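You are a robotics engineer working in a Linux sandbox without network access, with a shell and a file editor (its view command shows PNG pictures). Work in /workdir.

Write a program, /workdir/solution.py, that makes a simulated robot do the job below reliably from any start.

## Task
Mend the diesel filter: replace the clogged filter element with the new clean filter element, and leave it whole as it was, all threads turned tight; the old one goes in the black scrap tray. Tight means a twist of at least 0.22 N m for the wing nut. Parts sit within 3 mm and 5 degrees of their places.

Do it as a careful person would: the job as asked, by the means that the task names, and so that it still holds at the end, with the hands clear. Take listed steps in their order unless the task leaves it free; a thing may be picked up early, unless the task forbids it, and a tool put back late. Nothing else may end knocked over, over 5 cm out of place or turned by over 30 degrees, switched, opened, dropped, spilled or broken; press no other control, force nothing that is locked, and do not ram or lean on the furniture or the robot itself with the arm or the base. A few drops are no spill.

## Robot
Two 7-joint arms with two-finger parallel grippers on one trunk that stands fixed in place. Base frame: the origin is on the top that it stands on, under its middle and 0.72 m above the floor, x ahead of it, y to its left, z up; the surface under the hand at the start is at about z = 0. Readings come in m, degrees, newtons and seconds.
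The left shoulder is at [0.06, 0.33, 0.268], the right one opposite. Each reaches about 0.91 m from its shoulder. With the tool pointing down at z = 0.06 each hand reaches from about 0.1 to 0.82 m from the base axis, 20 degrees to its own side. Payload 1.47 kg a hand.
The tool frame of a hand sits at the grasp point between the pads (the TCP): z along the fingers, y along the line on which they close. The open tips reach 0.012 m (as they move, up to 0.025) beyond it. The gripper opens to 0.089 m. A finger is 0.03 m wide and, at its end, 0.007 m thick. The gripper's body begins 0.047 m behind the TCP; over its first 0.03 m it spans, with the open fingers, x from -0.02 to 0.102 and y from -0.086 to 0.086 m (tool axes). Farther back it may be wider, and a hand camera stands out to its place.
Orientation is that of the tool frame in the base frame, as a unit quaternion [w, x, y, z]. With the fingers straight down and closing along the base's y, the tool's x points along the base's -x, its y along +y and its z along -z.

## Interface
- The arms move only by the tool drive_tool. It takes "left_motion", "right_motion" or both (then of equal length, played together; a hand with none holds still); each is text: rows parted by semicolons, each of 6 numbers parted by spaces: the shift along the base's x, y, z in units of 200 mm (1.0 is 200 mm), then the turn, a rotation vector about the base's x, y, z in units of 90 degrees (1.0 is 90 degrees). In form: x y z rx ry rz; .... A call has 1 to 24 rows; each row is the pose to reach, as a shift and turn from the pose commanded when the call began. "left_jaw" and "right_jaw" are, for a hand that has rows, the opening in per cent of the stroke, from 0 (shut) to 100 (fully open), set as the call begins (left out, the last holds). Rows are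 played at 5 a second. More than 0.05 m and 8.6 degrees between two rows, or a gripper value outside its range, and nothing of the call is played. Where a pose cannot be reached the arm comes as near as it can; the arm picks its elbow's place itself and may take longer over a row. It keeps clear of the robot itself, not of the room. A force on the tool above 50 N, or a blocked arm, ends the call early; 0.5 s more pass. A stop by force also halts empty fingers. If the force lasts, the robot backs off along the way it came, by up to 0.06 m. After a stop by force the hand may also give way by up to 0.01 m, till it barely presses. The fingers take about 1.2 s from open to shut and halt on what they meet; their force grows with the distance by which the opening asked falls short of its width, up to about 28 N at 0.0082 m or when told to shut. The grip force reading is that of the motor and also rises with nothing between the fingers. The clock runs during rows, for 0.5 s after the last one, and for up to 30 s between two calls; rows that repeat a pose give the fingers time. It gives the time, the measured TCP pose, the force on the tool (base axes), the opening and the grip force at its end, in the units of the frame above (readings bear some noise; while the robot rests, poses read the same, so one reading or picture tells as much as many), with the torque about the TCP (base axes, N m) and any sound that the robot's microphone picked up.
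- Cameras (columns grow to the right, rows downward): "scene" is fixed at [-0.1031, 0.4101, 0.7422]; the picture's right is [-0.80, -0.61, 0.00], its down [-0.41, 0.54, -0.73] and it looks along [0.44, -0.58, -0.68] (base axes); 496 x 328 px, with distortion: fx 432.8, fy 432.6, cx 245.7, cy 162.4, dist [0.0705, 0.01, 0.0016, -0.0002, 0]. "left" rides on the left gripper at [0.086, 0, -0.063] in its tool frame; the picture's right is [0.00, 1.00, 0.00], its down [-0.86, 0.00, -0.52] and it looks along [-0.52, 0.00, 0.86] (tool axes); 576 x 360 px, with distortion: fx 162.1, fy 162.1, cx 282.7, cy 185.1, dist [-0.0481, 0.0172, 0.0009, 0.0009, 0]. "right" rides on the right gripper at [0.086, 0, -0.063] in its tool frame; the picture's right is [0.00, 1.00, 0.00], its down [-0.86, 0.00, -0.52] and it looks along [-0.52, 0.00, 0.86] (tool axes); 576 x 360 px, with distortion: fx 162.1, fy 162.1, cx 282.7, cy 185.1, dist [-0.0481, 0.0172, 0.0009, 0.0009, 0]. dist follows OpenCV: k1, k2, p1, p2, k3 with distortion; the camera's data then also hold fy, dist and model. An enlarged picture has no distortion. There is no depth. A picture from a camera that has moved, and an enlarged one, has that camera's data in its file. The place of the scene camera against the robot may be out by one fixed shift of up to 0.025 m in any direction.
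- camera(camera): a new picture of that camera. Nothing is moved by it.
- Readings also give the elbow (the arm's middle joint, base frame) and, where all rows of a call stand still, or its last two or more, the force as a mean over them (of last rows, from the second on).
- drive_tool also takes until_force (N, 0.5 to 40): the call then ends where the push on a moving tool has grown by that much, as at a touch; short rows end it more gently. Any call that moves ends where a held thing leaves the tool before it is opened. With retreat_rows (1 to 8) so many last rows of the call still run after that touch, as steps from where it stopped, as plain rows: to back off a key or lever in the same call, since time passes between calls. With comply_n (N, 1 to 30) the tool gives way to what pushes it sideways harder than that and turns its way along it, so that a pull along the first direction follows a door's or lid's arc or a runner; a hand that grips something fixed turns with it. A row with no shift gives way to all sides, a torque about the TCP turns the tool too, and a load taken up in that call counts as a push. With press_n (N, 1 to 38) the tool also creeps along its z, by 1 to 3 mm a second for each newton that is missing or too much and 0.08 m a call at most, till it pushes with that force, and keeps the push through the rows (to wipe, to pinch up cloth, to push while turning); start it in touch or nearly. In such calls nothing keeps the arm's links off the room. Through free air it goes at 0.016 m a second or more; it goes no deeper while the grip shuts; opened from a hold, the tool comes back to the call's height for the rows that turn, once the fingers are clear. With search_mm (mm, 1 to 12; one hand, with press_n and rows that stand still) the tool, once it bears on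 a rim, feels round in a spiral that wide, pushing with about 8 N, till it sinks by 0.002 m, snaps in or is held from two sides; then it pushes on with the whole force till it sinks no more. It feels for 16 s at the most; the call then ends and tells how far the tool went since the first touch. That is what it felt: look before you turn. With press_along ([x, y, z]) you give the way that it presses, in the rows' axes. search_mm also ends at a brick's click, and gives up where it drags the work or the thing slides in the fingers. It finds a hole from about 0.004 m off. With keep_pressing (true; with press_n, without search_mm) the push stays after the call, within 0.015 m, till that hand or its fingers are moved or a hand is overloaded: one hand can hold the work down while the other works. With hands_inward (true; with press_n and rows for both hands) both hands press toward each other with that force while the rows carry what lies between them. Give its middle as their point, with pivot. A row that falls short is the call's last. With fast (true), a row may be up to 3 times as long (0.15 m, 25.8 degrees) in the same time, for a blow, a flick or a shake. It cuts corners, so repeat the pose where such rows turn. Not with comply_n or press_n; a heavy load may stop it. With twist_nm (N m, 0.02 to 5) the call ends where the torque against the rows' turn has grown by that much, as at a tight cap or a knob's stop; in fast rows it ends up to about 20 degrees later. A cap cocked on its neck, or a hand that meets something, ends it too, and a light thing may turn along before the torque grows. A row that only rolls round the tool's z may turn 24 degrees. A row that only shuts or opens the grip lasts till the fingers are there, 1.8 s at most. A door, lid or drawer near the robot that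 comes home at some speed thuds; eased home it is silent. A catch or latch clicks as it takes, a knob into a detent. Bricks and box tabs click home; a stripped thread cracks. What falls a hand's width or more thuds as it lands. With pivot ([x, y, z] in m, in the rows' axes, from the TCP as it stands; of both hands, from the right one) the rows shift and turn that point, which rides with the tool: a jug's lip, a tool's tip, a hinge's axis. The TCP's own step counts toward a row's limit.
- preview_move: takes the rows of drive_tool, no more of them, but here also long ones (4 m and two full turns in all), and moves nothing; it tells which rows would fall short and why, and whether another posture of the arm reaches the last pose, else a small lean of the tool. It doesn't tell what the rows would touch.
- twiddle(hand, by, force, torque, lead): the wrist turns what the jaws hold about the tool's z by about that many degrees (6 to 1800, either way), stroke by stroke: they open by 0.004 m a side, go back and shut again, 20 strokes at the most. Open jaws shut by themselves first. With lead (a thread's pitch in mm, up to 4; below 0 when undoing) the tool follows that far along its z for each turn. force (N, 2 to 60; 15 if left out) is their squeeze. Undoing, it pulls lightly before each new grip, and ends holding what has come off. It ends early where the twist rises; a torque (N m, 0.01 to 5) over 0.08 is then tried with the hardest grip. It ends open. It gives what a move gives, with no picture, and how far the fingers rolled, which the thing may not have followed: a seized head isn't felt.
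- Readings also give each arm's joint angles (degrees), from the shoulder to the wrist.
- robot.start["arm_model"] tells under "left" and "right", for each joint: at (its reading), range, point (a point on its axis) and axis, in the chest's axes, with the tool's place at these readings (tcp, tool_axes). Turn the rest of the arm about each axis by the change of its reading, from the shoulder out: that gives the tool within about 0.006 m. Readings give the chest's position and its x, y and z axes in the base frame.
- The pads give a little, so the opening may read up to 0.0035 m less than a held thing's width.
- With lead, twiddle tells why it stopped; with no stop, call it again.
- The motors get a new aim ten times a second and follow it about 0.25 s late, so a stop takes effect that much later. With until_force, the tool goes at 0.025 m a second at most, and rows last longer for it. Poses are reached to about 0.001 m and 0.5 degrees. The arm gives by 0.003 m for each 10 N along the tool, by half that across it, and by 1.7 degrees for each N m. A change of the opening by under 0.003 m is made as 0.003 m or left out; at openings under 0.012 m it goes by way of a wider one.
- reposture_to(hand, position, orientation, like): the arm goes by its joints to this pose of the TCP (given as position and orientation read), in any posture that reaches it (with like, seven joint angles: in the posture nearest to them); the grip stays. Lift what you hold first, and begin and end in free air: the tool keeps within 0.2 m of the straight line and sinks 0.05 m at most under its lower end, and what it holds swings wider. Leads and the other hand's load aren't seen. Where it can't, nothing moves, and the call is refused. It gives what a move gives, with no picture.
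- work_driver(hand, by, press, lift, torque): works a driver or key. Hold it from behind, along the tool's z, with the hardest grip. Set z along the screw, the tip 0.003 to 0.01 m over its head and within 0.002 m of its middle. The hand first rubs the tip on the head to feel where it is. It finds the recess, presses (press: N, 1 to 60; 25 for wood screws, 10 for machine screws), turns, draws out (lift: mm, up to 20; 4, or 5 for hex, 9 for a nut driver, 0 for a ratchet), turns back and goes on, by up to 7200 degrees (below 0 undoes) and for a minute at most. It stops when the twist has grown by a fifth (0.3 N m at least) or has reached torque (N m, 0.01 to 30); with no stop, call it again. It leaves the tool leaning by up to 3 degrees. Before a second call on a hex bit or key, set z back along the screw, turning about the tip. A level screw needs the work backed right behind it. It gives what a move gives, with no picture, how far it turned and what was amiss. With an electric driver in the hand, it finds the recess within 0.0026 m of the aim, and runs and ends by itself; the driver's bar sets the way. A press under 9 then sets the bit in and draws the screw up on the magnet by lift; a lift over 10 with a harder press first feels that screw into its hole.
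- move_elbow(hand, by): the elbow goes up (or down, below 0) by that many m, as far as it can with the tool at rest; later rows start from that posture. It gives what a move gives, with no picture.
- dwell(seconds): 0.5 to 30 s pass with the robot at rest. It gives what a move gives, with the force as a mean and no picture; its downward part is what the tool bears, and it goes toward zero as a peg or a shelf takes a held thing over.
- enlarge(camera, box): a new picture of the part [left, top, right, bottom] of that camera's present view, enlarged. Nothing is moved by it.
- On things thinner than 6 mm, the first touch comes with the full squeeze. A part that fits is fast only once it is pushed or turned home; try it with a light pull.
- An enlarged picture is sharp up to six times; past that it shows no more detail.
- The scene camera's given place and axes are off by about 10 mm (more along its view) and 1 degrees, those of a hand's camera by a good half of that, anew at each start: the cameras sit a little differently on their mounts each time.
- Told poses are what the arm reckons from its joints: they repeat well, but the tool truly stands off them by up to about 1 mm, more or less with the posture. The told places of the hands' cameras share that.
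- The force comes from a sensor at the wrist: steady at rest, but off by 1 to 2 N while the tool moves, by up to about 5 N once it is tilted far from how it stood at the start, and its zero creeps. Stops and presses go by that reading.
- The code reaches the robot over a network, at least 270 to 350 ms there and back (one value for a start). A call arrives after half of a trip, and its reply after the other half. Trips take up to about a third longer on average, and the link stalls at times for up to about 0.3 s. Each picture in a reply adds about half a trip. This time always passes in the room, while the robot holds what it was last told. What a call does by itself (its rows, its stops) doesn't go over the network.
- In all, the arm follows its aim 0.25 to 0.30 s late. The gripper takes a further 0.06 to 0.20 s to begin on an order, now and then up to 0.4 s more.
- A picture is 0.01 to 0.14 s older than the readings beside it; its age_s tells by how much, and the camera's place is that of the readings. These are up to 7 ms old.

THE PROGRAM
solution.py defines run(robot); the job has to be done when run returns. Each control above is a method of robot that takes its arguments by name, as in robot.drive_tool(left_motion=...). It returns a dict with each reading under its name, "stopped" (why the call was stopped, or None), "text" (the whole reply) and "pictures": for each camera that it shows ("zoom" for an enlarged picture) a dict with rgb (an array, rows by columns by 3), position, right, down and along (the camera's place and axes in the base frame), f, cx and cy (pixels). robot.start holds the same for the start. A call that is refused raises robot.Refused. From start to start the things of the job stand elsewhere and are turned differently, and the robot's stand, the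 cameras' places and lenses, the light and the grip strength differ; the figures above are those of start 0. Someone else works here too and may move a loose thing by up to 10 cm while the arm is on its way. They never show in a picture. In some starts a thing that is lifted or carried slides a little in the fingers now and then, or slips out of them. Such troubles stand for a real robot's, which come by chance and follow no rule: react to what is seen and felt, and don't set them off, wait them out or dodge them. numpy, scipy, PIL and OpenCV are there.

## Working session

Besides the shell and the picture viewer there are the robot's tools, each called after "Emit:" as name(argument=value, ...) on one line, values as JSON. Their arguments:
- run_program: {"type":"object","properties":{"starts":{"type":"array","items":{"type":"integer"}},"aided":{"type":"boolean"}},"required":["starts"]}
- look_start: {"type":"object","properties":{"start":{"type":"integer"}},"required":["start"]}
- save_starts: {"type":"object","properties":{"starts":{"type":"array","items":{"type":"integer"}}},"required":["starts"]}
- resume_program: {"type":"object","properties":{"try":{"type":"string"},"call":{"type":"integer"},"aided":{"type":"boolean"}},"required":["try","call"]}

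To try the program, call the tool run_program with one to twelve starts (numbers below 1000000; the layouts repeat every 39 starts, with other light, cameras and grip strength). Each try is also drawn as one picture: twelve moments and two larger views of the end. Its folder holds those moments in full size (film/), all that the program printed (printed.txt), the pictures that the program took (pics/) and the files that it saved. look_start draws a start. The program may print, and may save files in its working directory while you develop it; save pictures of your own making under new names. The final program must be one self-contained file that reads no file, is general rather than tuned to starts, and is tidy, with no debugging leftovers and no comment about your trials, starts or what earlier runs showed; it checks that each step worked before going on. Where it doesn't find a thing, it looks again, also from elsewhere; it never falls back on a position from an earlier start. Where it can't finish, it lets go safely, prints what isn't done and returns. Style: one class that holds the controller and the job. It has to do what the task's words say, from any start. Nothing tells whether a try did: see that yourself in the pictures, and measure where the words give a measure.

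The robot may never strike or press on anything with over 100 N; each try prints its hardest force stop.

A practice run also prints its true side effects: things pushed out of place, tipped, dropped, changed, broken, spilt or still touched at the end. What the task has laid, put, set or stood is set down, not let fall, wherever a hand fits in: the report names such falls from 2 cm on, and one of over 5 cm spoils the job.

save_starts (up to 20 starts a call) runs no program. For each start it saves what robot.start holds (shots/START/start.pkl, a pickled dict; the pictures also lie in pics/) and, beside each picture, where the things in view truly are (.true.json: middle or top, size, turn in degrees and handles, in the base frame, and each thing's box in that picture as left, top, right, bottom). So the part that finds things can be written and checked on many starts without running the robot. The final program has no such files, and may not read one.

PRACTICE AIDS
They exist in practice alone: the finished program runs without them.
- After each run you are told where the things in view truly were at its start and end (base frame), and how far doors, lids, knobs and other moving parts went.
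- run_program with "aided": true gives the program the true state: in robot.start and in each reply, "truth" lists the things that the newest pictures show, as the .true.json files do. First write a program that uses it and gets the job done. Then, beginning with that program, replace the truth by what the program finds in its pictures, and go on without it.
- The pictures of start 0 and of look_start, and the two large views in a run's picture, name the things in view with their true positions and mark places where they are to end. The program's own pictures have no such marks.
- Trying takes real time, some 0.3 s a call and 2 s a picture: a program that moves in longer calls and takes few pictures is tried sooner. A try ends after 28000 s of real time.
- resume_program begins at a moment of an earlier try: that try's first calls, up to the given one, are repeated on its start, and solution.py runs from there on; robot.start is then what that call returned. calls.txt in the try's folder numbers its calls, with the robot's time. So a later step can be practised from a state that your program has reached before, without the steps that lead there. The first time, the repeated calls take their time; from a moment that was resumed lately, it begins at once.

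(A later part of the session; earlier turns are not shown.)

View /workdir/runs/048_start230/film.png

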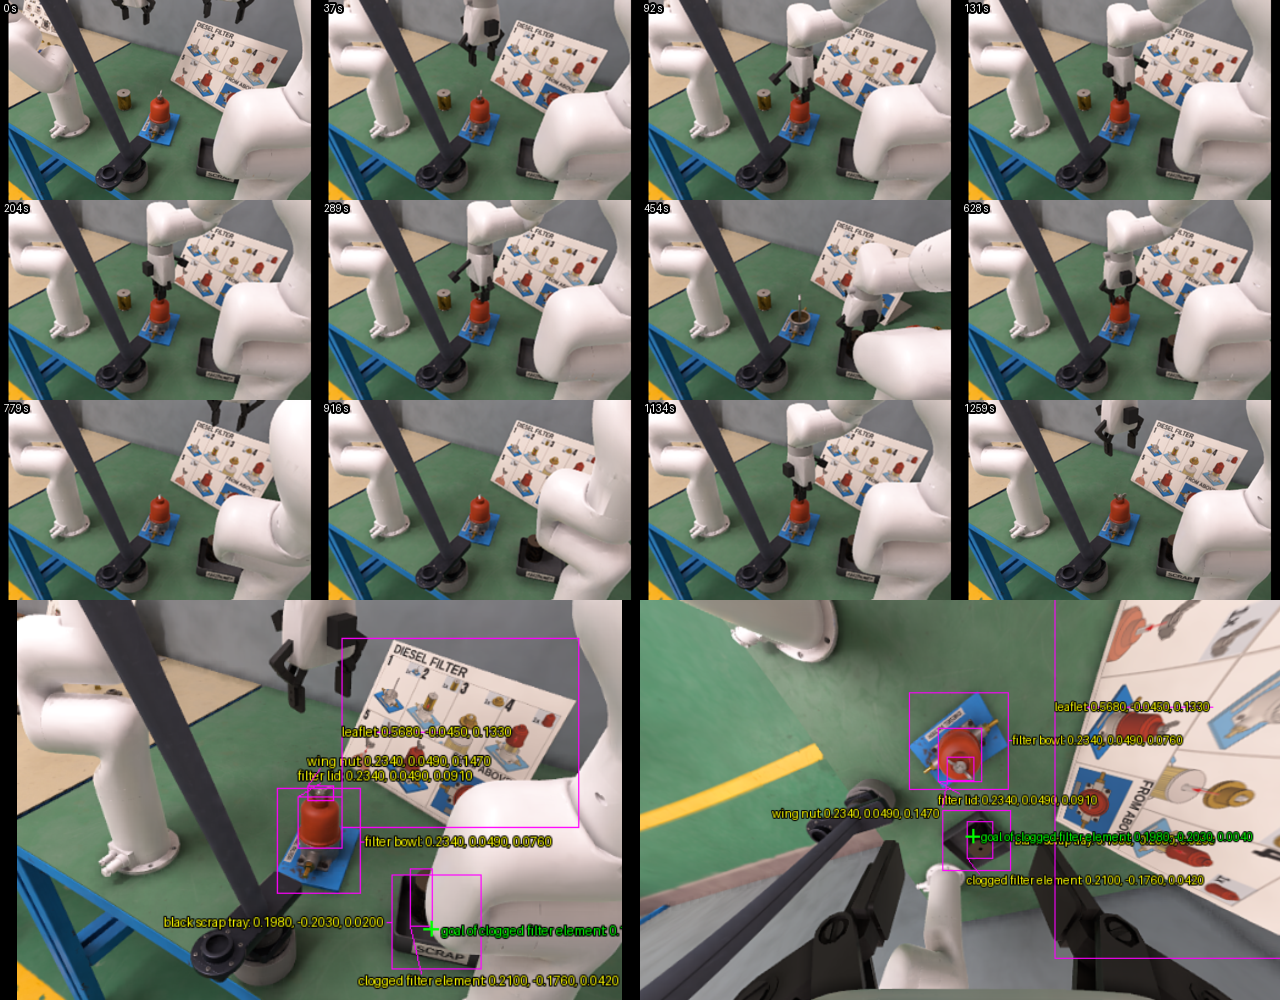

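View /workdir/runs/048_start220/film.png

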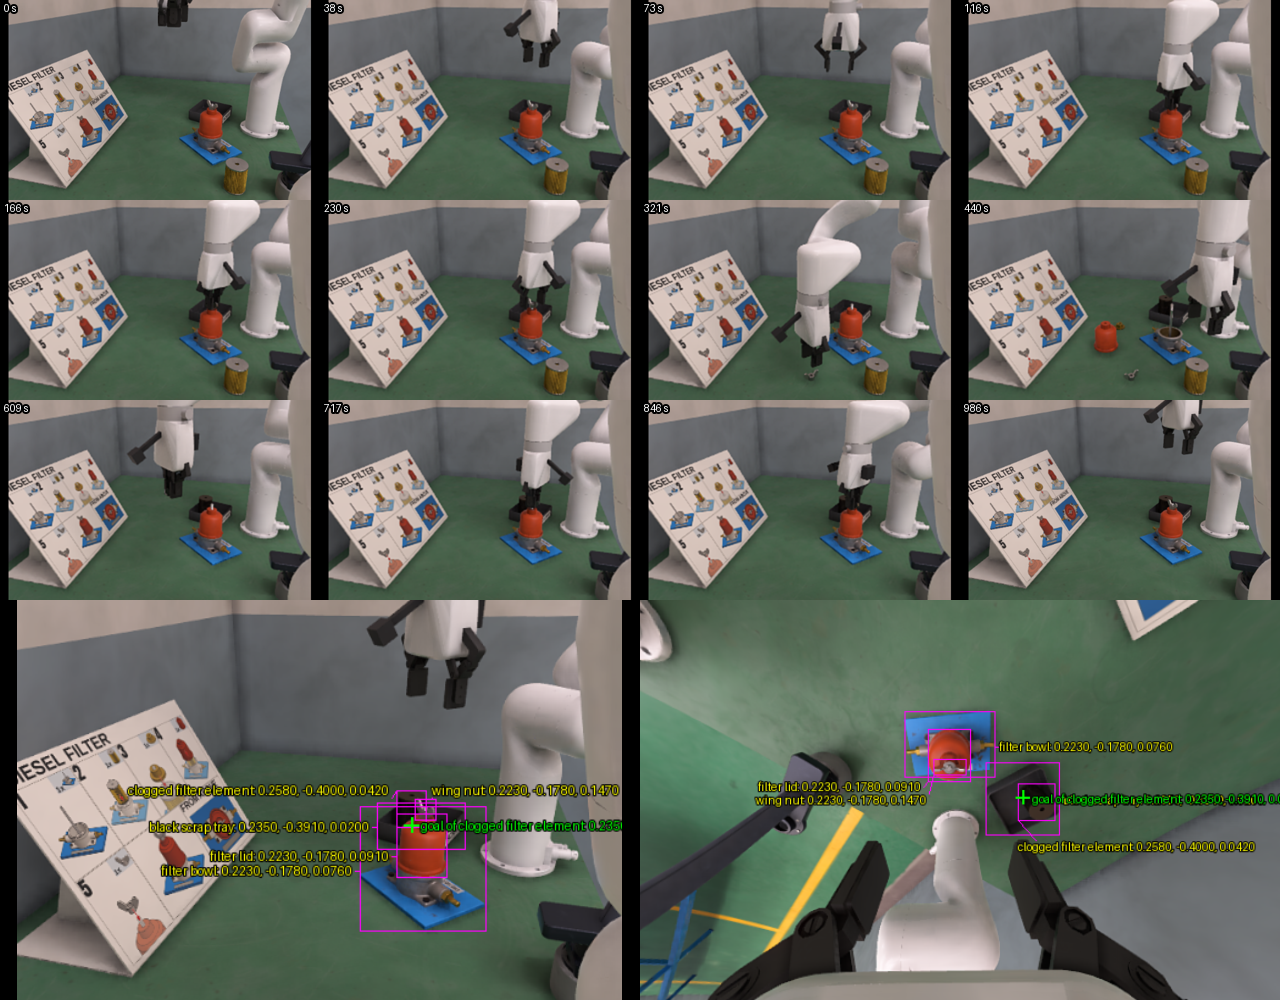

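```bash
cd /workdir; sed -n 1,420p solution.py
```

```text
"""Replace the clogged element of the diesel filter.

The filter is a stack on a centre stud: element, brass clamp cup, lid, wing nut. The robot unscrews the nut, lays
nut, lid and cup on the bench, sets the old element in the scrap tray, threads the new element, cup, lid and nut
back on, and tightens the nut against the wrist's torque sensor. Things are found by their colours and measured by
fitting the edges of their shapes to enlarged hand camera pictures. Lengths are in m and angles in degrees.
"""
from itertools import product
from types import SimpleNamespace

import cv2
import numpy as np
from scipy.optimize import least_squares
from scipy.spatial import ConvexHull
from scipy.spatial.transform import Rotation

UP = np.array([0.0, 0.0, 1.0])

# The robot.
SHOULDERS = {"right": np.array([0.06, -0.33, 0.268]), "left": np.array([0.06, 0.33, 0.268])}
SIDES = {"right": 1, "left": -1}
UPPER_ARM, FOREARM, WRIST_OFFSET, HAND_LENGTH = 0.2977, 0.3511, 0.076, 0.2468
SHORTEST_REACH, LONGEST_REACH = 0.135, 0.633    # shoulder to wrist
LARGEST_ROLL = 150
ROW_UNITS = np.array([0.2] * 3 + [90] * 3)
STROKE = 0.0888             # the gripper's full opening
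FINGER_TIPS = 0.025         # how far the finger tips reach beyond the TCP at most
PAD = 0.015                 # half the width of a finger
POLE = np.array([(0, 0, 0.03, 0.055), (0.035, 0, 0.1, 0.032), (-0.02, 0, 0.1, 0.035), (-0.09, 0, 0.1, 0.035),
                 (-0.12, 0, 0.79, 0.07)] + [(0.02 - 0.21 * z, 0, z, 0.025) for z in np.arange(0.14, 0.76, 0.035)])
FOLDING = [(0.3, 30, 0.42), (0.2, 65, 0.63), (0.2, 160, 0.63)]    # radius, bearing, height: from ready to at rest

# The job.
STUD_TOP = 0.152
THREAD_START = 0.1425       # where the nut's base rests before the thread takes it
PITCH = 0.00125
TIGHT = 0.4                 # N m, well over the 0.22 that is asked
FIRM = 0.3                  # N m, enough where further turning adds no more
CRUISE = 0.18               # whatever hangs lowest from the hand travels at this height
KEEP_HAND = 0.015           # hands are changed only for this much more clearance
LEAFLET_TOP = 0.275
ROOMY = 0.035               # more clearance than this is no better
LEAST_TILT, LARGEST_TILT = -33, 60      # beyond these the camera or the wrist would meet the bench
LEANS = (0, -20, 20, -33, 33)           # tilts of the tool for getting a part out of a narrow place
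BOWS = (0, -0.12, 0.12, -0.25, -0.4)    # how far a route may bow outward, as a share of its length
SURE = 0.44                 # a fit with this score ends a search
NUT_GAP = 0.058             # the open fingers pass the wings
TRIES = 8
STAND_OFF = 0.045           # a laden hand stays back by this much to see past its load
LOOKOUTS = [(0.30, -0.12, 0.42, 180), (0.27, 0.10, 0.42, 180), (0.34, -0.32, 0.42, 180), (0.22, -0.02, 0.45, 180),
            (0.44, -0.20, 0.42, 180), (0.26, 0.24, 0.42, 180), (0.47, 0.12, 0.38, -90), (0.47, -0.52, 0.38, 90)]
CALIBRATION = [(0, 0, 0.3, 0), (0.03, 0.07, 0.22, 0), (0, 0, 0.205, 90), (0, 0, 0.205, 0), (0.03, -0.05, 0.205, -45),
               (0, 0, 0.205, -90)]      # views of the filter: back from it, aside, height, roll
MAP = np.stack(np.meshgrid(np.arange(-0.3, 1.1, 0.01), np.arange(-1.1, 0.7, 0.01), [0.0], indexing="ij"), -1)[:, :, 0]
SECTION_CELL = 0.00025


# ---------------------------------------------------------------- geometry

def unit(vectors):
    return vectors / (np.linalg.norm(vectors, axis=-1, keepdims=True) + 1e-12)


def wrap(angle):
    return (angle + 180) % 360 - 180


def turn(axis, angle):
    return Rotation.from_rotvec(np.radians(angle) * np.asarray(axis, float)).as_matrix()


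def heading(vector):
    return np.degrees(np.arctan2(vector[..., 1], vector[..., 0]))


def direction(angle):
    return np.stack([np.cos(np.radians(angle)), np.sin(np.radians(angle)), np.zeros_like(angle, float)], -1)


def spread_out(points, distance, count):
    """The first so many of the points, leaving out those within that distance of an earlier one."""
    kept = []
    for point in points:
        if len(kept) < count and all(np.linalg.norm(point - other) > distance for other in kept):
            kept.append(point)
    return kept


def stances_at(places, yaws, tilt=0):
    """A stance is a pose of the tool: x, y, z, yaw and tilt. These are all that join the places with the yaws."""
    return np.array([[*place, yaw, tilt] for place in np.atleast_2d(places) for yaw in yaws], float)


def tool_axes(stances):
    """Fingers down, turned by the yaw, then tilted about the closing line (above 0: the camera goes up)."""
    return Rotation.from_euler("ZY", stances[..., 3:] + (0, 180), degrees=True).as_matrix()


def shifted(stances, shift):
    return stances + shift @ np.eye(3, 5)


def drawn_back(stances, distance):
    return shifted(stances, -distance * tool_axes(stances)[..., 2])


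def roll_at(hand, stances):
    """The roll of the wrist; it is 0 where the camera stands on the side away from the shoulder."""
    return wrap(heading(stances[..., :3] - SHOULDERS[hand]) - 180 - stances[..., 3])


def yaw_at(hand, place, roll):
    return heading(place - SHOULDERS[hand]) - 180 - roll


def polar_stance(hand, radius, bearing, height):
    """A stance given from the shoulder, its bearing counted toward the other arm, with no roll."""
    bearing *= SIDES[hand]
    return np.r_[(SHOULDERS[hand] + radius * direction(bearing))[:2], height, bearing - 180, 0]


def arm_plane(hand, stances):
    """The arm's bearing, and its elbow and wrist (out, up) in the upright plane through the shoulder."""
    along = tool_axes(stances)[..., 2]
    flange = stances[..., :3] - HAND_LENGTH * along - SHOULDERS[hand]
    out = direction(heading(flange))
    wrist = flange - WRIST_OFFSET * unit(np.cross(np.cross(out, UP), along))
    wrist = np.stack([np.sum(wrist * out, -1), wrist[..., 2]], -1)
    span = np.linalg.norm(wrist, axis=-1)
    cosine = (UPPER_ARM ** 2 + span ** 2 - FOREARM ** 2) / (2 * UPPER_ARM * span)
    lean = np.arctan2(wrist[..., 0], wrist[..., 1]) - np.arccos(np.clip(cosine, -1, 1))
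    return heading(flange), UPPER_ARM * np.stack([np.sin(lean), np.cos(lean)], -1), wrist


def upright_joints(hand, stances):
    """The joint angles with the whole arm in one upright plane; a sideways lean of the tool is left out."""
    bearing, elbow, wrist = arm_plane(hand, stances)
    shoulder = heading(elbow[..., ::-1]) - 10.2
    forearm = heading((wrist - elbow)[..., ::-1]) + 12.8
    roll = roll_at(hand, stances)
    bend = 180 - forearm - stances[..., 4] * np.cos(np.radians(roll))
    side, zero = SIDES[hand], np.zeros_like(roll)
    return wrap(np.stack([side * bearing, shoulder, zero, forearm - shoulder, zero, bend, side * roll], -1))


def points_outward(hand, stances):
    """Whether the fingers point straight away from the shoulder. The arm gets there by its joints, as on the way the
    hand lines up with the forearm."""
    return (stances[..., 4] > 10) & (abs(roll_at(hand, stances)) < 4)


def sideways_lean(hand, stances):
    """How far the tool leans out of the arm's plane, which makes the elbow swing aside."""
    return abs(stances[:, 4] * np.sin(np.radians(roll_at(hand, stances))))


def strains_wrist(hand, stances):
    """Whether the wrist would roll too far, or the forearm turn too far about itself for a sideways lean."""
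    twisted = (sideways_lean(hand, stances) > 1.7 * upright_joints(hand, stances)[:, 5]) & (abs(stances[:, 4]) > 10)
    return (abs(roll_at(hand, stances)) > LARGEST_ROLL) | (twisted & ~points_outward(hand, stances))


def arm_balls(hand, stances):
    """Balls (x, y, z, radius) that cover the arm, for each stance: the first five stay near the shoulder."""
    bearing, elbow, wrist = arm_plane(hand, stances)
    out, aside = direction(bearing), direction(bearing - 90 * SIDES[hand])
    origin = 0 * elbow
    forearm = wrist - elbow
    joints = [(origin - (0, 0.21), 0, 0.06), (origin - (0, 0.11), 0, 0.05), (origin, 0, 0.06), (origin, -0.085, 0.052),
              (0.3 * elbow, -0.06, 0.05), (0.65 * elbow, 0, 0.06), (elbow, 0, 0.052), (elbow, 0.075, 0.05),
              (elbow + 0.4 * forearm, 0.01, 0.06), (elbow + 0.75 * forearm, 0.055, 0.045), (wrist, 0.075, 0.04),
              (wrist, 0, 0.045)]
    balls = [np.c_[SHOULDERS[hand] + at[:, :1] * out + at[:, 1:] * UP + offset * aside, np.full(len(at), radius)]
             for at, offset, radius in joints]
    return np.stack(balls, 1)


def hand_balls(stances, gap, load=()):
    """Balls that cover the gripper, its camera and its load, for each stance: the first eight are clear of the tips."""
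    finger = [(0, 0.02, -0.11, 0.042), (0, 0.045 + gap / 4, -0.055, 0.022), (0, gap / 2 + 0.012, -0.018, 0.018),
              (-0.007, gap / 2 + 0.003, 0.014, 0.01), (0.007, gap / 2 + 0.003, 0.014, 0.01)]
    balls = np.array([(0.086, 0, -0.066, 0.02), (0.06, 0, -0.11, 0.016), (0, 0, -0.18, 0.047), (0, 0, -0.25, 0.047),
                      *[(x, side * y, z, radius) for x, y, z, radius in finger for side in (-1, 1)], *load])
    centres = stances[:, None, :3] + np.einsum("nij,bj->nbi", tool_axes(stances), balls[:, :3])
    return np.dstack([centres, np.broadcast_to(balls[:, 3], centres.shape[:2])])


def gaps_to_balls(balls, others):
    """For each stance, the least gap between its balls and the others."""
    apart = np.linalg.norm(balls[..., :, None, :3] - others[..., None, :, :3], axis=-1)
    return (apart - balls[..., :, None, 3] - others[..., None, :, 3]).min((-1, -2))


def gaps_to_posts(balls, posts):
    """For each stance, the least gap between its balls and upright posts (x, y, radius, top)."""
    aside = np.hypot(balls[..., :1] - posts[:, 0], balls[..., 1:2] - posts[:, 1]) - posts[:, 2]
    above = balls[..., 2:3] - posts[:, 3]
    apart = np.hypot(np.maximum(aside, 0), np.maximum(above, 0)) + np.minimum(np.maximum(aside, above), 0)
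    return (apart - balls[..., 3:]).min((-1, -2), initial=1)


def within_reach(hand, stances):
    """The stances, drawn in toward the shoulder where the arm could not stretch so far."""
    bearing, _, wrist = arm_plane(hand, stances)
    excess = wrist[:, 0] - np.sqrt(np.maximum(LONGEST_REACH ** 2 - wrist[:, 1] ** 2, 0))
    return np.c_[stances[:, :3] - np.maximum(excess, 0)[:, None] * direction(bearing), stances[:, 3:]]


def route(hand, start, goal, height, bow):
    """Legs of stances: up, across and down. Across runs round the shoulder, bowed outward by that share of its
    length, and comes in several legs where the wrist rolls far."""
    outs = np.array([start[:3], goal[:3]]) - SHOULDERS[hand]
    radius, bearing = np.linspace(*np.c_[np.hypot(outs[:, 0], outs[:, 1]), heading(outs)], 20).T
    radius += bow * min(np.linalg.norm((goal - start)[:2]), 0.4) * np.sin(np.linspace(0, np.pi, 20))
    across = np.linspace(start, goal, 20)
    across[:, :3] = SHOULDERS[hand] + radius[:, None] * direction(bearing)
    across[:, 2] = height
    pieces = np.array_split(across, 1 + int(abs(roll_at(hand, goal) - roll_at(hand, start)) / 80))
    legs = [np.linspace(start, across[0], 8), *pieces, np.linspace(across[-1], goal, 8)]
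    return [within_reach(hand, leg) for leg in legs]


def spaced(stances, step):
    """Stances along a way, no more than a step and 7.5 degrees apart; the first is left out."""
    stances = np.c_[stances[:, :3], np.unwrap(stances[:, 3], period=360), stances[:, 4]]
    moves = np.diff(stances, axis=0)
    sizes = np.maximum(np.linalg.norm(moves[:, :3], axis=1) / step, np.linalg.norm(moves[:, 3:], axis=1) / 7.5)
    progress = np.r_[0, np.cumsum(sizes)]
    marks = np.linspace(0, progress[-1], int(progress[-1]) + 2)[1:]
    return np.stack([np.interp(marks, progress, column) for column in stances.T], 1)


# ---------------------------------------------------------------- shapes

def make_body(profiles, blocks):
    """The edges of a body made of turned profiles (r, z; counter-clockwise) and convex blocks, given in mm."""
    edges, walls, planes = [], [], []
    section = np.zeros((680, 200), np.uint8)
    for profile in profiles:
        line = np.array(profile, float) / 1000
        cv2.fillPoly(section, [np.rint(line / SECTION_CELL).astype(np.int32)], 1)
        sides = np.roll(line, -1, 0) - line
        normals = unit(sides)[:, ::-1] * (1, -1)
        for i, (r, z) in enumerate(line):
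            if r > 0:
                out = direction(np.linspace(0, 360, 24 + int(r * 1500), endpoint=False))
                faces = [out * nr + UP * nz for nr, nz in normals[[i - 1, i]]]
                edges.append(np.stack([out * r + UP * z, np.cross(UP, out), *faces], 1))
            if r + abs(sides[i, 0]) > 0 and abs(normals[i, 0]) > 0.1:
                count = int(np.linalg.norm(sides[i]) * 500) + 1
                walls += [[*(line[i] + sides[i] * (k + 0.5) / count), *normals[i]] for k in range(count)]
    for block in blocks:
        hull = ConvexHull(np.array(block, float) / 1000)
        planes.append(np.unique(hull.equations.round(6), axis=0))
        for face, others in enumerate(hull.neighbors):
            for k, other in enumerate(others):
                n1, n2 = hull.equations[[face, other], :3]
                if face < other and n1 @ n2 < 0.999:
                    a, b = hull.points[np.delete(hull.simplices[face], k)]
                    count = int(np.sqrt(np.linalg.norm(b - a) * 4500)) + 1
                    edges.append([[a + (b - a) * (i + 0.5) / count, unit(b - a), n1, n2] for i in range(count)])
    return SimpleNamespace(edges=np.concatenate(edges), walls=np.reshape(walls, (-1, 4)), planes=planes,
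                           section=cv2.erode(section, np.ones((3, 3), np.uint8)))


def make_thing(label, colours, profiles=(), blocks=(), tilts=(0,), posts=(), **facts):
    body = make_body(profiles, blocks)
    points = body.edges[:, 0]
    radius, height = np.hypot(points[:, 0], points[:, 1]).max(), points[:, 2].max()
    return SimpleNamespace(label=label, colours=colours, profiles=profiles, blocks=blocks, tilts=tilts, posts=posts,
                           body=body, points=points, radius=radius, height=height, **facts)


def slab(half_length, half_width, height):
    return [(x * half_length, y * half_width, z) for x in (-1, 1) for y in (-1, 1) for z in (0, height)]


BOWL = [(0, 8), (8, 8), (33, 20), (38.6, 51.5), (38.6, 53.5), (32, 53.5), (32, 22), (4, 22), (4, 150.7), (3, 152),
        (0, 152)]
ELEMENT = [(5.1, 0), (27, 0), (27, 3), (26.3, 3), (26.3, 71), (27, 71), (27, 75), (5.1, 75)]
CUP = [(5, 0), (20, 0), (20, 4), (12, 4), (12, 16), (5, 16)]
LID = [(4.4, 0), (31, 0), (31, 8), (39, 8), (39, 10.5), (34.5, 10.5), (34.5, 58), (34, 65), (29, 72), (15.2, 74),
       (15.2, 89), (4.4, 89)]
HUB = [(4.4, 0), (9, 0), (9, 12), (4.4, 12)]
WING = [(4.6, 12), (15.5, 23), (21, 22.6), (22.7, 14.4), (8.5, 0.2)]
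WINGS = [[(side * x, y, z) for x, z in WING for y in (-1.9, 1.9)] for side in (-1, 1)]
FILTER_POSTS = [(0, 0, 0.104, 0), (0, 0, 0.04, 0.054), (0, 0, 0.006, STUD_TOP),
                *[(x, 0, 0.013, 0.045) for x in (-0.08, -0.055, 0.055, 0.08)],
                *[(0.023 * x, 0.022 * y, 0.018, 0.007) for x in range(-3, 4) for y in range(-2, 3)]]
TRAY_POSTS = [(0, 0, 0.096, 0), *[(0.0114 * x, 0.0106 * y, 0.004, 0.04) for x in range(-6, 7) for y in range(-6, 7)
                                  if 6 in (abs(x), abs(y))]]

# seat: the height of a part's base on the stud; grip: the TCP over that base; width: the gap between the pads;
# tilts: those at which it can come to rest; rights: a tilt from which it falls back upright; waist: where on its axis
# it is taken when it has fallen over, and its width there; tops: the ends that may come up, as yaws of the tool from
# that axis; leans: tilts of the tool for taking it where it stands in a narrow place.
THINGS = {
    "filter": make_thing("filter", ("blue", "red"), [BOWL], [slab(85, 60, 7)], posts=FILTER_POSTS, floor=0.007),
    "tray": make_thing("scrap tray", ("dark",), [], [slab(67, 62, 40)], posts=TRAY_POSTS, floor=0.0045),
    "old": make_thing("clogged element", ("dark",), [ELEMENT], seat=0.022, grip=0.0855, width=0.053,
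                      tilts=(0, 90), rights=90, waist=(0.0375, 0.053), tops=(180, 0), leans=LEANS[1:]),
    "new": make_thing("clean element", ("yellow", "pale"), [ELEMENT], seat=0.022, grip=0.0855, width=0.053,
                      tilts=(0, 90), rights=10, waist=(0.0375, 0.053), tops=(180, 0), leans=LEANS[1:]),
    "cup": make_thing("clamp cup", ("yellow",), [CUP], seat=0.097, grip=0.030, width=0.0235,
                      tilts=(0, 123, 180), rights=40, waist=(0.002, 0.04), tops=(180,), leans=LEANS),
    "lid": make_thing("lid", ("red",), [LID], seat=0.046, grip=0.0995, width=0.029,
                      tilts=(0, 93, 134), rights=10, waist=(0.04, 0.069), tops=(180,), leans=()),
    "nut": make_thing("wing nut", ("grey",), [HUB], WINGS, seat=0.135, grip=0.0265, width=0.0175,
                      tilts=(0, 90, 123, 180), rights=30, waist=(0.0144, 0.045), tops=(180,), leans=LEANS),
}
PARTS = ("nut", "cup", "lid", "new", "old")
# Where a part does not stand out by its colour: on which thing, and at which points of it.
HIDING_PLACES = {"old": ("tray", np.array([(0, 0, 0.03)])),
                 "nut": ("filter", np.array([(x, y, 0.018) for x in (-0.045, 0.045) for y in (-0.04, 0.04)]))}


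def filter_body(stack):
    """The bowl with the given parts seated on its stud; the nut is left out, as it turns."""
    parts = [THINGS[name] for name in stack if name != "nut"]
    seated = [np.add(profile, (0, 1000 * part.seat)) for part in parts for profile in part.profiles]
    return make_body([BOWL] + seated, THINGS["filter"].blocks)


def make_pose(place, axes):
    return SimpleNamespace(place=place, axes=axes)


def turned(pose, angles):
    """The pairs of place and axes for a pose turned about the upright by each of the angles."""
    return [(pose.place, turn(UP, angle) @ pose.axes) for angle in angles]


def turned_like(axes, earlier):
    """A round part does not show how it is turned about its own axis, so that is carried over from earlier axes."""
    return axes @ turn(UP, heading(earlier[:, 0] @ axes))


def middle_of(thing, pose):
    return pose.place + pose.axes[:, 2] * thing.height / 2


def points_of(thing, pose):
    return thing.points @ pose.axes.T + pose.place


def bottom_of(thing, pose):
    return points_of(thing, pose)[:, 2].min()


def tilt_of(pose):
    return np.degrees(np.arccos(np.clip(pose.axes[2, 2], -1, 1)))


def is_upright(pose):
    return tilt_of(pose) < 15


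def posts_of(thing, pose):
    """Upright posts (x, y, radius, top) that cover a thing; the first spans all of its footprint."""
    if thing.posts:
        return [(*(pose.place + pose.axes @ (x, y, 0))[:2], radius, top) for x, y, radius, top in thing.posts]
    middle, points = middle_of(thing, pose)[:2], points_of(thing, pose)
    return [(*middle, np.linalg.norm(points[:, :2] - middle, axis=1).max(), points[:, 2].max())]


def leaflet_posts(points, wall):
    """Posts over the points that the leaflet covers. It leans toward the wall, so they rise from its foot, the
    straight front edge of the points."""
    depths = points @ direction(heading(wall) + np.arange(-30, 31)).T
    depths -= depths.min(0, initial=1)
    depth = depths[:, np.sum(depths < 0.04, 0).argmax()]
    return [(x, y, 0.012, top) for (x, y, _), top in zip(points, np.minimum(0.04 + 2 * depth, LEAFLET_TOP))]


def waist_stances(thing, pose, yaws, tilt, over_ground):
    """Stances that have a part's waist deep between the pads, with the finger tips at least so far over the ground."""
    height, width = thing.waist
    waist = pose.place + height * pose.axes[:, 2]
    depth = min((waist[2] - bottom_of(thing, pose) - over_ground) / direction(abs(tilt)).sum(), PAD)
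    tips = FINGER_TIPS + 0.0004 - 2.5 * (width - 0.018) ** 2
    stances = stances_at(waist, yaws, tilt)
    return shifted(stances, tool_axes(stances) @ (np.sign(tilt) * (PAD - depth), 0, depth - tips))


def make_hold(stances, width, release, purpose, cost=0):
    """A way to take a part: the stances for it, the width between the pads, the tool's tilt for setting the part
    down, what the hold is good for (fitting the part, righting it or merely moving it) and what counts against it."""
    return SimpleNamespace(stances=stances, width=width, release=release, purpose=purpose, cost=cost)


def holds(thing, pose):
    """The ways to take a part in that pose, the most useful first."""
    axis, tilt, width = pose.axes[:, 2], tilt_of(pose), thing.waist[1]
    all_round, both_ways = np.arange(0, 360, 10), np.array([0, 180])
    yaws = heading(pose.axes[:, 0]) + (both_ways if thing.blocks else all_round)
    if is_upright(pose):
        first = make_hold(stances_at(pose.place + thing.grip * axis, yaws), thing.width, 0, "fitting")
    else:
        yaws = yaws + 90 if tilt > 165 else heading(axis) + thing.tops
        in_one_go = tilt - thing.rights < LARGEST_TILT - LEAST_TILT + 10
        goal = thing.rights if in_one_go else max(rest for rest in thing.tilts if rest < tilt - 10)
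        turning = max(tilt - goal, 0)
        lean = np.clip(min(LARGEST_TILT - turning, 90 - tilt), LEAST_TILT, 0)
        release = min(lean + turning, LARGEST_TILT)
        first = make_hold(waist_stances(thing, pose, yaws, lean, -0.0005), width, release, "righting")
    yaws = all_round if is_upright(pose) or thing.height < width else heading(axis) + both_ways
    return [first] + [make_hold(shifted(waist_stances(thing, pose, yaws, lean, 0.009), aside * direction(yaws)),
                                width, lean, "moving", 0.004 + 0.3 * abs(aside))
                      for lean in (thing.leans if is_upright(pose) else LEANS) for aside in (0, -0.011, 0.011)]


def poses_over(point, thing, angles):
    """The poses of a thing, for each yaw, tilt and roll, with its middle over a point of the surface under it."""
    return [(point - np.r_[axes[:2, 2] * thing.height / 2, (thing.points @ axes[2]).min()], axes)
            for axes in Rotation.from_euler("ZYZ", angles, degrees=True).as_matrix()]


def resting_angles(thing, tilt):
    """The ways in which a thing can rest by itself at that tilt."""
    if tilt % 180 == 0:
```

Emit:
run_program(starts=[231,232,233,234,235,236,237,238,239,240,241,242])

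```text
start 231: the program ran to its end; ended at 1281 s after 548 calls; force stops 0; side effects: none; picture: runs/049_start231/film.png
truly, at the start (base frame, m): filter bowl middle [0.26, -0.084, 0.076], turned 14.0 degrees; clean filter element middle [0.171, 0.045, 0.038], turned 155.0 degrees; filter lid middle [0.26, -0.084, 0.091], turned 14.0 degrees; wing nut middle [0.26, -0.084, 0.147], turned 14.0 degrees; scrap top [0.369, -0.273, 0.004], turned -74.0 degrees; leaflet middle [0.563, 0.142, 0.133], turned -45.0 degrees; black scrap tray middle [0.369, -0.273, 0.02], turned -74.0 degrees
truly, at the end (base frame, m): filter bowl middle [0.259, -0.084, 0.076], turned 14.0 degrees; clean filter element middle [0.26, -0.084, 0.06], turned 138.0 degrees; filter lid middle [0.26, -0.084, 0.091], turned -18.0 degrees; wing nut middle [0.259, -0.084, 0.147], turned 120.0 degrees; clogged filter element middle [0.368, -0.273, 0.042], turned -21.0 degrees; scrap top [0.369, -0.273, 0.004], turned -74.0 degrees; black scrap tray middle [0.369, -0.273, 0.02], turned -74.0 degrees; leaflet middle [0.563, 0.142, 0.133], turned -45.0 degrees
Trying again: the part has slipped from the fingers.
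Trying again: the part has slipped from the fingers.
The wing nut is down on the lid, with a twist of 0.42 N m.
The filter has its clean element and is tight; the clogged element is in the scrap tray.

start 232: the program ran to its end; ended at 930 s after 486 calls; force stops 0; side effects: none; picture: runs/049_start232/film.png
truly, at the start (base frame, m): filter bowl middle [0.204, -0.149, 0.076], turned -77.0 degrees; clean filter element middle [0.191, 0.05, 0.038], turned 26.0 degrees; filter lid middle [0.204, -0.149, 0.091], turned -77.0 degrees; wing nut middle [0.204, -0.149, 0.147], turned -77.0 degrees; scrap top [0.224, -0.369, 0.004], turned -92.0 degrees; leaflet middle [0.529, -0.156, 0.133], turned -91.0 degrees; black scrap tray middle [0.224, -0.369, 0.02], turned -92.0 degrees
truly, at the end (base frame, m): filter bowl middle [0.204, -0.149, 0.076], turned -77.0 degrees; clean filter element middle [0.205, -0.15, 0.06], turned 9.0 degrees; filter lid middle [0.204, -0.149, 0.091], turned 51.0 degrees; wing nut middle [0.204, -0.149, 0.147], turned -64.0 degrees; clogged filter element middle [0.246, -0.389, 0.042], turned -141.0 degrees; scrap top [0.224, -0.369, 0.004], turned -92.0 degrees; black scrap tray middle [0.224, -0.369, 0.02], turned -92.0 degrees; leaflet middle [0.529, -0.156, 0.133], turned -91.0 degrees
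Trying again: the lid is not where it was.
The wing nut is down on the lid, with a twist of 0.43 N m.
The filter has its clean element and is tight; the clogged element is in the scrap tray.

start 233: the program ran to its end; ended at 949 s after 498 calls; force stops 0; side effects: none; picture: runs/049_start233/film.png
truly, at the start (base frame, m): filter bowl middle [0.178, -0.032, 0.076], turned -115.0 degrees; clean filter element middle [0.194, 0.156, 0.038], turned -51.0 degrees; filter lid middle [0.178, -0.032, 0.091], turned -115.0 degrees; wing nut middle [0.178, -0.032, 0.147], turned -115.0 degrees; scrap top [0.245, -0.286, 0.004], turned -118.0 degrees; leaflet middle [0.505, -0.03, 0.133], turned -87.0 degrees; black scrap tray middle [0.245, -0.286, 0.02], turned -118.0 degrees
truly, at the end (base frame, m): filter bowl middle [0.178, -0.032, 0.076], turned -115.0 degrees; clean filter element middle [0.179, -0.033, 0.06], turned -62.0 degrees; filter lid middle [0.178, -0.032, 0.091], turned -152.0 degrees; wing nut middle [0.178, -0.032, 0.147], turned -47.0 degrees; clogged filter element middle [0.273, -0.277, 0.042], turned -170.0 degrees; scrap top [0.245, -0.286, 0.004], turned -118.0 degrees; leaflet middle [0.505, -0.03, 0.133], turned -87.0 degrees; black scrap tray middle [0.245, -0.286, 0.02], turned -118.0 degrees
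Trying again: the lid is not where it was.
The wing nut is down on the lid, with a twist of 0.46 N m.
The filter has its clean element and is tight; the clogged element is in the scrap tray.

start 234: the program ran to its end; ended at 938 s after 504 calls; force stops 0; side effects: none; picture: runs/049_start234/film.png
truly, at the start (base frame, m): filter bowl middle [0.197, 0.002, 0.076], turned -107.0 degrees; clean filter element middle [0.344, 0.205, 0.038], turned 158.0 degrees; filter lid middle [0.197, 0.002, 0.091], turned -107.0 degrees; wing nut middle [0.197, 0.002, 0.147], turned -107.0 degrees; scrap top [0.273, -0.27, 0.004], turned -109.0 degrees; black scrap tray middle [0.273, -0.27, 0.02], turned -109.0 degrees; leaflet middle [0.632, -0.092, 0.133], turned -88.0 degrees
truly, at the end (base frame, m): filter bowl middle [0.197, 0.003, 0.076], turned -107.0 degrees; clean filter element middle [0.196, 0.003, 0.06], turned 139.0 degrees; filter lid middle [0.197, 0.003, 0.091], turned -57.0 degrees; wing nut middle [0.197, 0.003, 0.147], turned -50.0 degrees; clogged filter element middle [0.293, -0.275, 0.042], turned -162.0 degrees; scrap top [0.273, -0.27, 0.004], turned -109.0 degrees; black scrap tray middle [0.273, -0.27, 0.02], turned -109.0 degrees
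Trying again: the part has slipped from the fingers.
The wing nut is down on the lid, with a twist of 0.42 N m.
The filter has its clean element and is tight; the clogged element is in the scrap tray.

start 235: the program ran to its end; ended at 1057 s after 526 calls; force stops 0; side effects: none; picture: runs/049_start235/film.png
truly, at the start (base frame, m): filter bowl middle [0.332, -0.25, 0.076], turned -54.0 degrees; clean filter element middle [0.052, -0.139, 0.038], turned 26.0 degrees; filter lid middle [0.332, -0.25, 0.091], turned -54.0 degrees; wing nut middle [0.332, -0.25, 0.147], turned -54.0 degrees; scrap top [0.483, -0.424, 0.004], turned -29.0 degrees; leaflet middle [0.511, -0.021, 0.133], turned -29.0 degrees; black scrap tray middle [0.483, -0.424, 0.02], turned -29.0 degrees
truly, at the end (base frame, m): filter bowl middle [0.332, -0.25, 0.076], turned -54.0 degrees; filter lid middle [0.333, -0.25, 0.091], turned -53.0 degrees; wing nut middle [0.332, -0.25, 0.147], turned 106.0 degrees; clogged filter element middle [0.484, -0.424, 0.042], turned -89.0 degrees; scrap top [0.483, -0.424, 0.004], turned -29.0 degrees; leaflet middle [0.511, -0.021, 0.133], turned -29.0 degrees; black scrap tray middle [0.483, -0.424, 0.02], turned -29.0 degrees
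The wing nut is down on the lid, with a twist of 0.42 N m.
The filter has its clean element and is tight; the clogged element is in the scrap tray.

start 236: the program ran to its end; ended at 971 s after 500 calls; force stops 0; side effects: none; picture: runs/049_start236/film.png
truly, at the start (base frame, m): filter bowl middle [0.135, -0.161, 0.076], turned -150.0 degrees; clean filter element middle [0.088, 0.077, 0.038], turned -137.0 degrees; filter lid middle [0.135, -0.161, 0.091], turned -150.0 degrees; wing nut middle [0.135, -0.161, 0.147], turned -150.0 degrees; scrap top [0.257, -0.456, 0.004], turned -94.0 degrees; leaflet middle [0.512, -0.275, 0.133], turned -104.0 degrees; black scrap tray middle [0.257, -0.456, 0.02], turned -94.0 degrees
truly, at the end (base frame, m): filter bowl middle [0.135, -0.161, 0.076], turned -150.0 degrees; clean filter element middle [0.135, -0.16, 0.06], turned -118.0 degrees; filter lid middle [0.135, -0.16, 0.091], turned -146.0 degrees; wing nut middle [0.135, -0.161, 0.147], turned -50.0 degrees; clogged filter element middle [0.259, -0.455, 0.042], turned 95.0 degrees; scrap top [0.257, -0.456, 0.004], turned -94.0 degrees
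The wing nut is down on the lid, with a twist of 0.44 N m.
The filter has its clean element and is tight; the clogged element is in the scrap tray.

start 237: the program ran to its end; ended at 945 s after 489 calls; force stops 0; side effects: none; picture: runs/049_start237/film.png
truly, at the start (base frame, m): filter bowl middle [0.196, -0.031, 0.076], turned -140.0 degrees; clean filter element middle [0.286, 0.177, 0.038], turned -66.0 degrees; filter lid middle [0.196, -0.031, 0.091], turned -140.0 degrees; wing nut middle [0.196, -0.031, 0.147], turned -140.0 degrees; scrap top [0.249, -0.294, 0.004], turned -85.0 degrees; black scrap tray middle [0.249, -0.294, 0.02], turned -85.0 degrees; leaflet middle [0.623, -0.004, 0.133], turned -75.0 degrees
truly, at the end (base frame, m): filter bowl middle [0.195, -0.031, 0.076], turned -140.0 degrees; clean filter element middle [0.195, -0.03, 0.06], turned -66.0 degrees; filter lid middle [0.195, -0.03, 0.091], turned -140.0 degrees; wing nut middle [0.195, -0.031, 0.147], turned -47.0 degrees; clogged filter element middle [0.268, -0.271, 0.042], turned 164.0 degrees; scrap top [0.249, -0.294, 0.004], turned -85.0 degrees; black scrap tray middle [0.249, -0.294, 0.02], turned -85.0 degrees
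The wing nut is down on the lid, with a twist of 0.47 N m.
The filter has its clean element and is tight; the clogged element is in the scrap tray.

start 238: the program ran to its end; ended at 1280 s after 624 calls; force stops 0; side effects: ff clogged was dropped, not set down; picture: runs/049_start238/film.png
truly, at the start (base frame, m): filter bowl middle [0.162, 0.014, 0.076], turned -106.0 degrees; clean filter element middle [0.347, 0.088, 0.038], turned -55.0 degrees; filter lid middle [0.162, 0.014, 0.091], turned -106.0 degrees; wing nut middle [0.162, 0.014, 0.147], turned -106.0 degrees; scrap top [0.368, -0.241, 0.004], turned -99.0 degrees; leaflet middle [0.63, 0.038, 0.133], turned -106.0 degrees; black scrap tray middle [0.368, -0.241, 0.02], turned -99.0 degrees
truly, at the end (base frame, m): filter bowl middle [0.162, 0.014, 0.076], turned -106.0 degrees; filter lid middle [0.162, 0.014, 0.091], turned -116.0 degrees; wing nut middle [0.162, 0.014, 0.147], turned 145.0 degrees; clogged filter element middle [0.356, -0.226, 0.031], turned -122.0 degrees; scrap top [0.371, -0.24, 0.004], turned -99.0 degrees
Trying again: the part has slipped from the fingers.
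Trying again: the part has slipped from the fingers.
Trying again: the left arm has not reached its posture.
Trying again: the fingers have missed their hold.
Trying again: the fingers have missed their hold.
Trying again: the part has slipped from the fingers.
The wing nut is down on the lid, with a twist of 0.43 N m.
The filter has its clean element and is tight; the clogged element is in the scrap tray.

start 239: the program ran to its end; ended at 1097 s after 545 calls; force stops 0; side effects: none; picture: runs/049_start239/film.png
truly, at the start (base frame, m): filter bowl middle [0.196, -0.139, 0.076], turned -92.0 degrees; clean filter element middle [0.215, 0.031, 0.038], turned -29.0 degrees; filter lid middle [0.196, -0.139, 0.091], turned -92.0 degrees; wing nut middle [0.196, -0.139, 0.147], turned -92.0 degrees; scrap top [0.319, -0.341, 0.004], turned -60.0 degrees; leaflet middle [0.586, -0.134, 0.133], turned -75.0 degrees; black scrap tray middle [0.319, -0.341, 0.02], turned -60.0 degrees
truly, at the end (base frame, m): filter bowl middle [0.196, -0.139, 0.076], turned -92.0 degrees; clean filter element middle [0.196, -0.138, 0.06], turned -41.0 degrees; filter lid middle [0.196, -0.138, 0.091], turned 4.0 degrees; wing nut middle [0.196, -0.139, 0.147], turned -55.0 degrees; clogged filter element middle [0.319, -0.341, 0.042], turned -142.0 degrees; scrap top [0.319, -0.341, 0.004], turned -60.0 degrees; black scrap tray middle [0.319, -0.341, 0.02], turned -60.0 degrees
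Trying again: the part has slipped from the fingers.
Trying again: the wing nut is not where it was.
The wing nut is down on the lid, with a twist of 0.42 N m.
The filter has its clean element and is tight; the clogged element is in the scrap tray.

start 240: the program ran to its end; ended at 951 s after 500 calls; force stops 0; side effects: none; picture: runs/049_start240/film.png
truly, at the start (base frame, m): filter bowl middle [0.24, -0.246, 0.076], turned -132.0 degrees; clean filter element middle [0.176, -0.02, 0.038], turned -93.0 degrees; filter lid middle [0.24, -0.246, 0.091], turned -132.0 degrees; wing nut middle [0.24, -0.246, 0.147], turned -132.0 degrees; scrap top [0.265, -0.462, 0.004], turned -88.0 degrees; leaflet middle [0.559, -0.102, 0.133], turned -108.0 degrees; black scrap tray middle [0.265, -0.462, 0.02], turned -88.0 degrees
truly, at the end (base frame, m): filter bowl middle [0.24, -0.246, 0.076], turned -133.0 degrees; clean filter element middle [0.241, -0.245, 0.06], turned -107.0 degrees; filter lid middle [0.241, -0.245, 0.091], turned -132.0 degrees; wing nut middle [0.24, -0.246, 0.147], turned -92.0 degrees; clogged filter element middle [0.267, -0.462, 0.042], turned 177.0 degrees; scrap top [0.265, -0.462, 0.004], turned -88.0 degrees; black scrap tray middle [0.265, -0.462, 0.02], turned -88.0 degrees; leaflet middle [0.559, -0.102, 0.133], turned -108.0 degrees
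The wing nut is down on the lid, with a twist of 0.43 N m.
The filter has its clean element and is tight; the clogged element is in the scrap tray.

start 241: the program ran to its end; ended at 937 s after 485 calls; force stops 0; side effects: none; picture: runs/049_start241/film.png
truly, at the start (base frame, m): filter bowl middle [0.236, -0.167, 0.076], turned -5.0 degrees; clean filter element middle [0.196, 0.006, 0.038], turned 75.0 degrees; filter lid middle [0.236, -0.167, 0.091], turned -5.0 degrees; wing nut middle [0.236, -0.167, 0.147], turned -5.0 degrees; scrap top [0.325, -0.495, 0.004], turned -119.0 degrees; black scrap tray middle [0.325, -0.495, 0.02], turned -119.0 degrees; leaflet middle [0.583, -0.311, 0.133], turned -106.0 degrees
truly, at the end (base frame, m): filter bowl middle [0.236, -0.167, 0.076], turned -5.0 degrees; clean filter element middle [0.235, -0.167, 0.06], turned 55.0 degrees; filter lid middle [0.236, -0.167, 0.091], turned -4.0 degrees; wing nut middle [0.236, -0.167, 0.147], turned 104.0 degrees; clogged filter element middle [0.325, -0.495, 0.042], turned -75.0 degrees; scrap top [0.325, -0.495, 0.004], turned -119.0 degrees; leaflet middle [0.583, -0.311, 0.133], turned -106.0 degrees
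The wing nut is down on the lid, with a twist of 0.43 N m.
The filter has its clean element and is tight; the clogged element is in the scrap tray.

start 242: the program ran to its end; ended at 988 s after 510 calls; force stops 0; side effects: none; picture: runs/049_start242/film.png
truly, at the start (base frame, m): filter bowl middle [0.195, 0.075, 0.076], turned -64.0 degrees; clean filter element middle [0.37, 0.116, 0.038], turned 147.0 degrees; filter lid middle [0.195, 0.075, 0.091], turned -64.0 degrees; wing nut middle [0.195, 0.075, 0.147], turned -64.0 degrees; scrap top [0.222, -0.18, 0.004], turned -60.0 degrees; leaflet middle [0.588, 0.024, 0.133], turned -109.0 degrees; black scrap tray middle [0.222, -0.18, 0.02], turned -60.0 degrees
truly, at the end (base frame, m): filter bowl middle [0.195, 0.075, 0.076], turned -64.0 degrees; clean filter element middle [0.195, 0.075, 0.06], turned 124.0 degrees; filter lid middle [0.195, 0.076, 0.091], turned -64.0 degrees; wing nut middle [0.195, 0.075, 0.147], turned -47.0 degrees; clogged filter element middle [0.24, -0.171, 0.042], turned -79.0 degrees; scrap top [0.222, -0.18, 0.004], turned -60.0 degrees; black scrap tray middle [0.222, -0.18, 0.02], turned -60.0 degrees
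The wing nut is down on the lid, with a twist of 0.44 N m.
The filter has its clean element and is tight; the clogged element is in the scrap tray.
```

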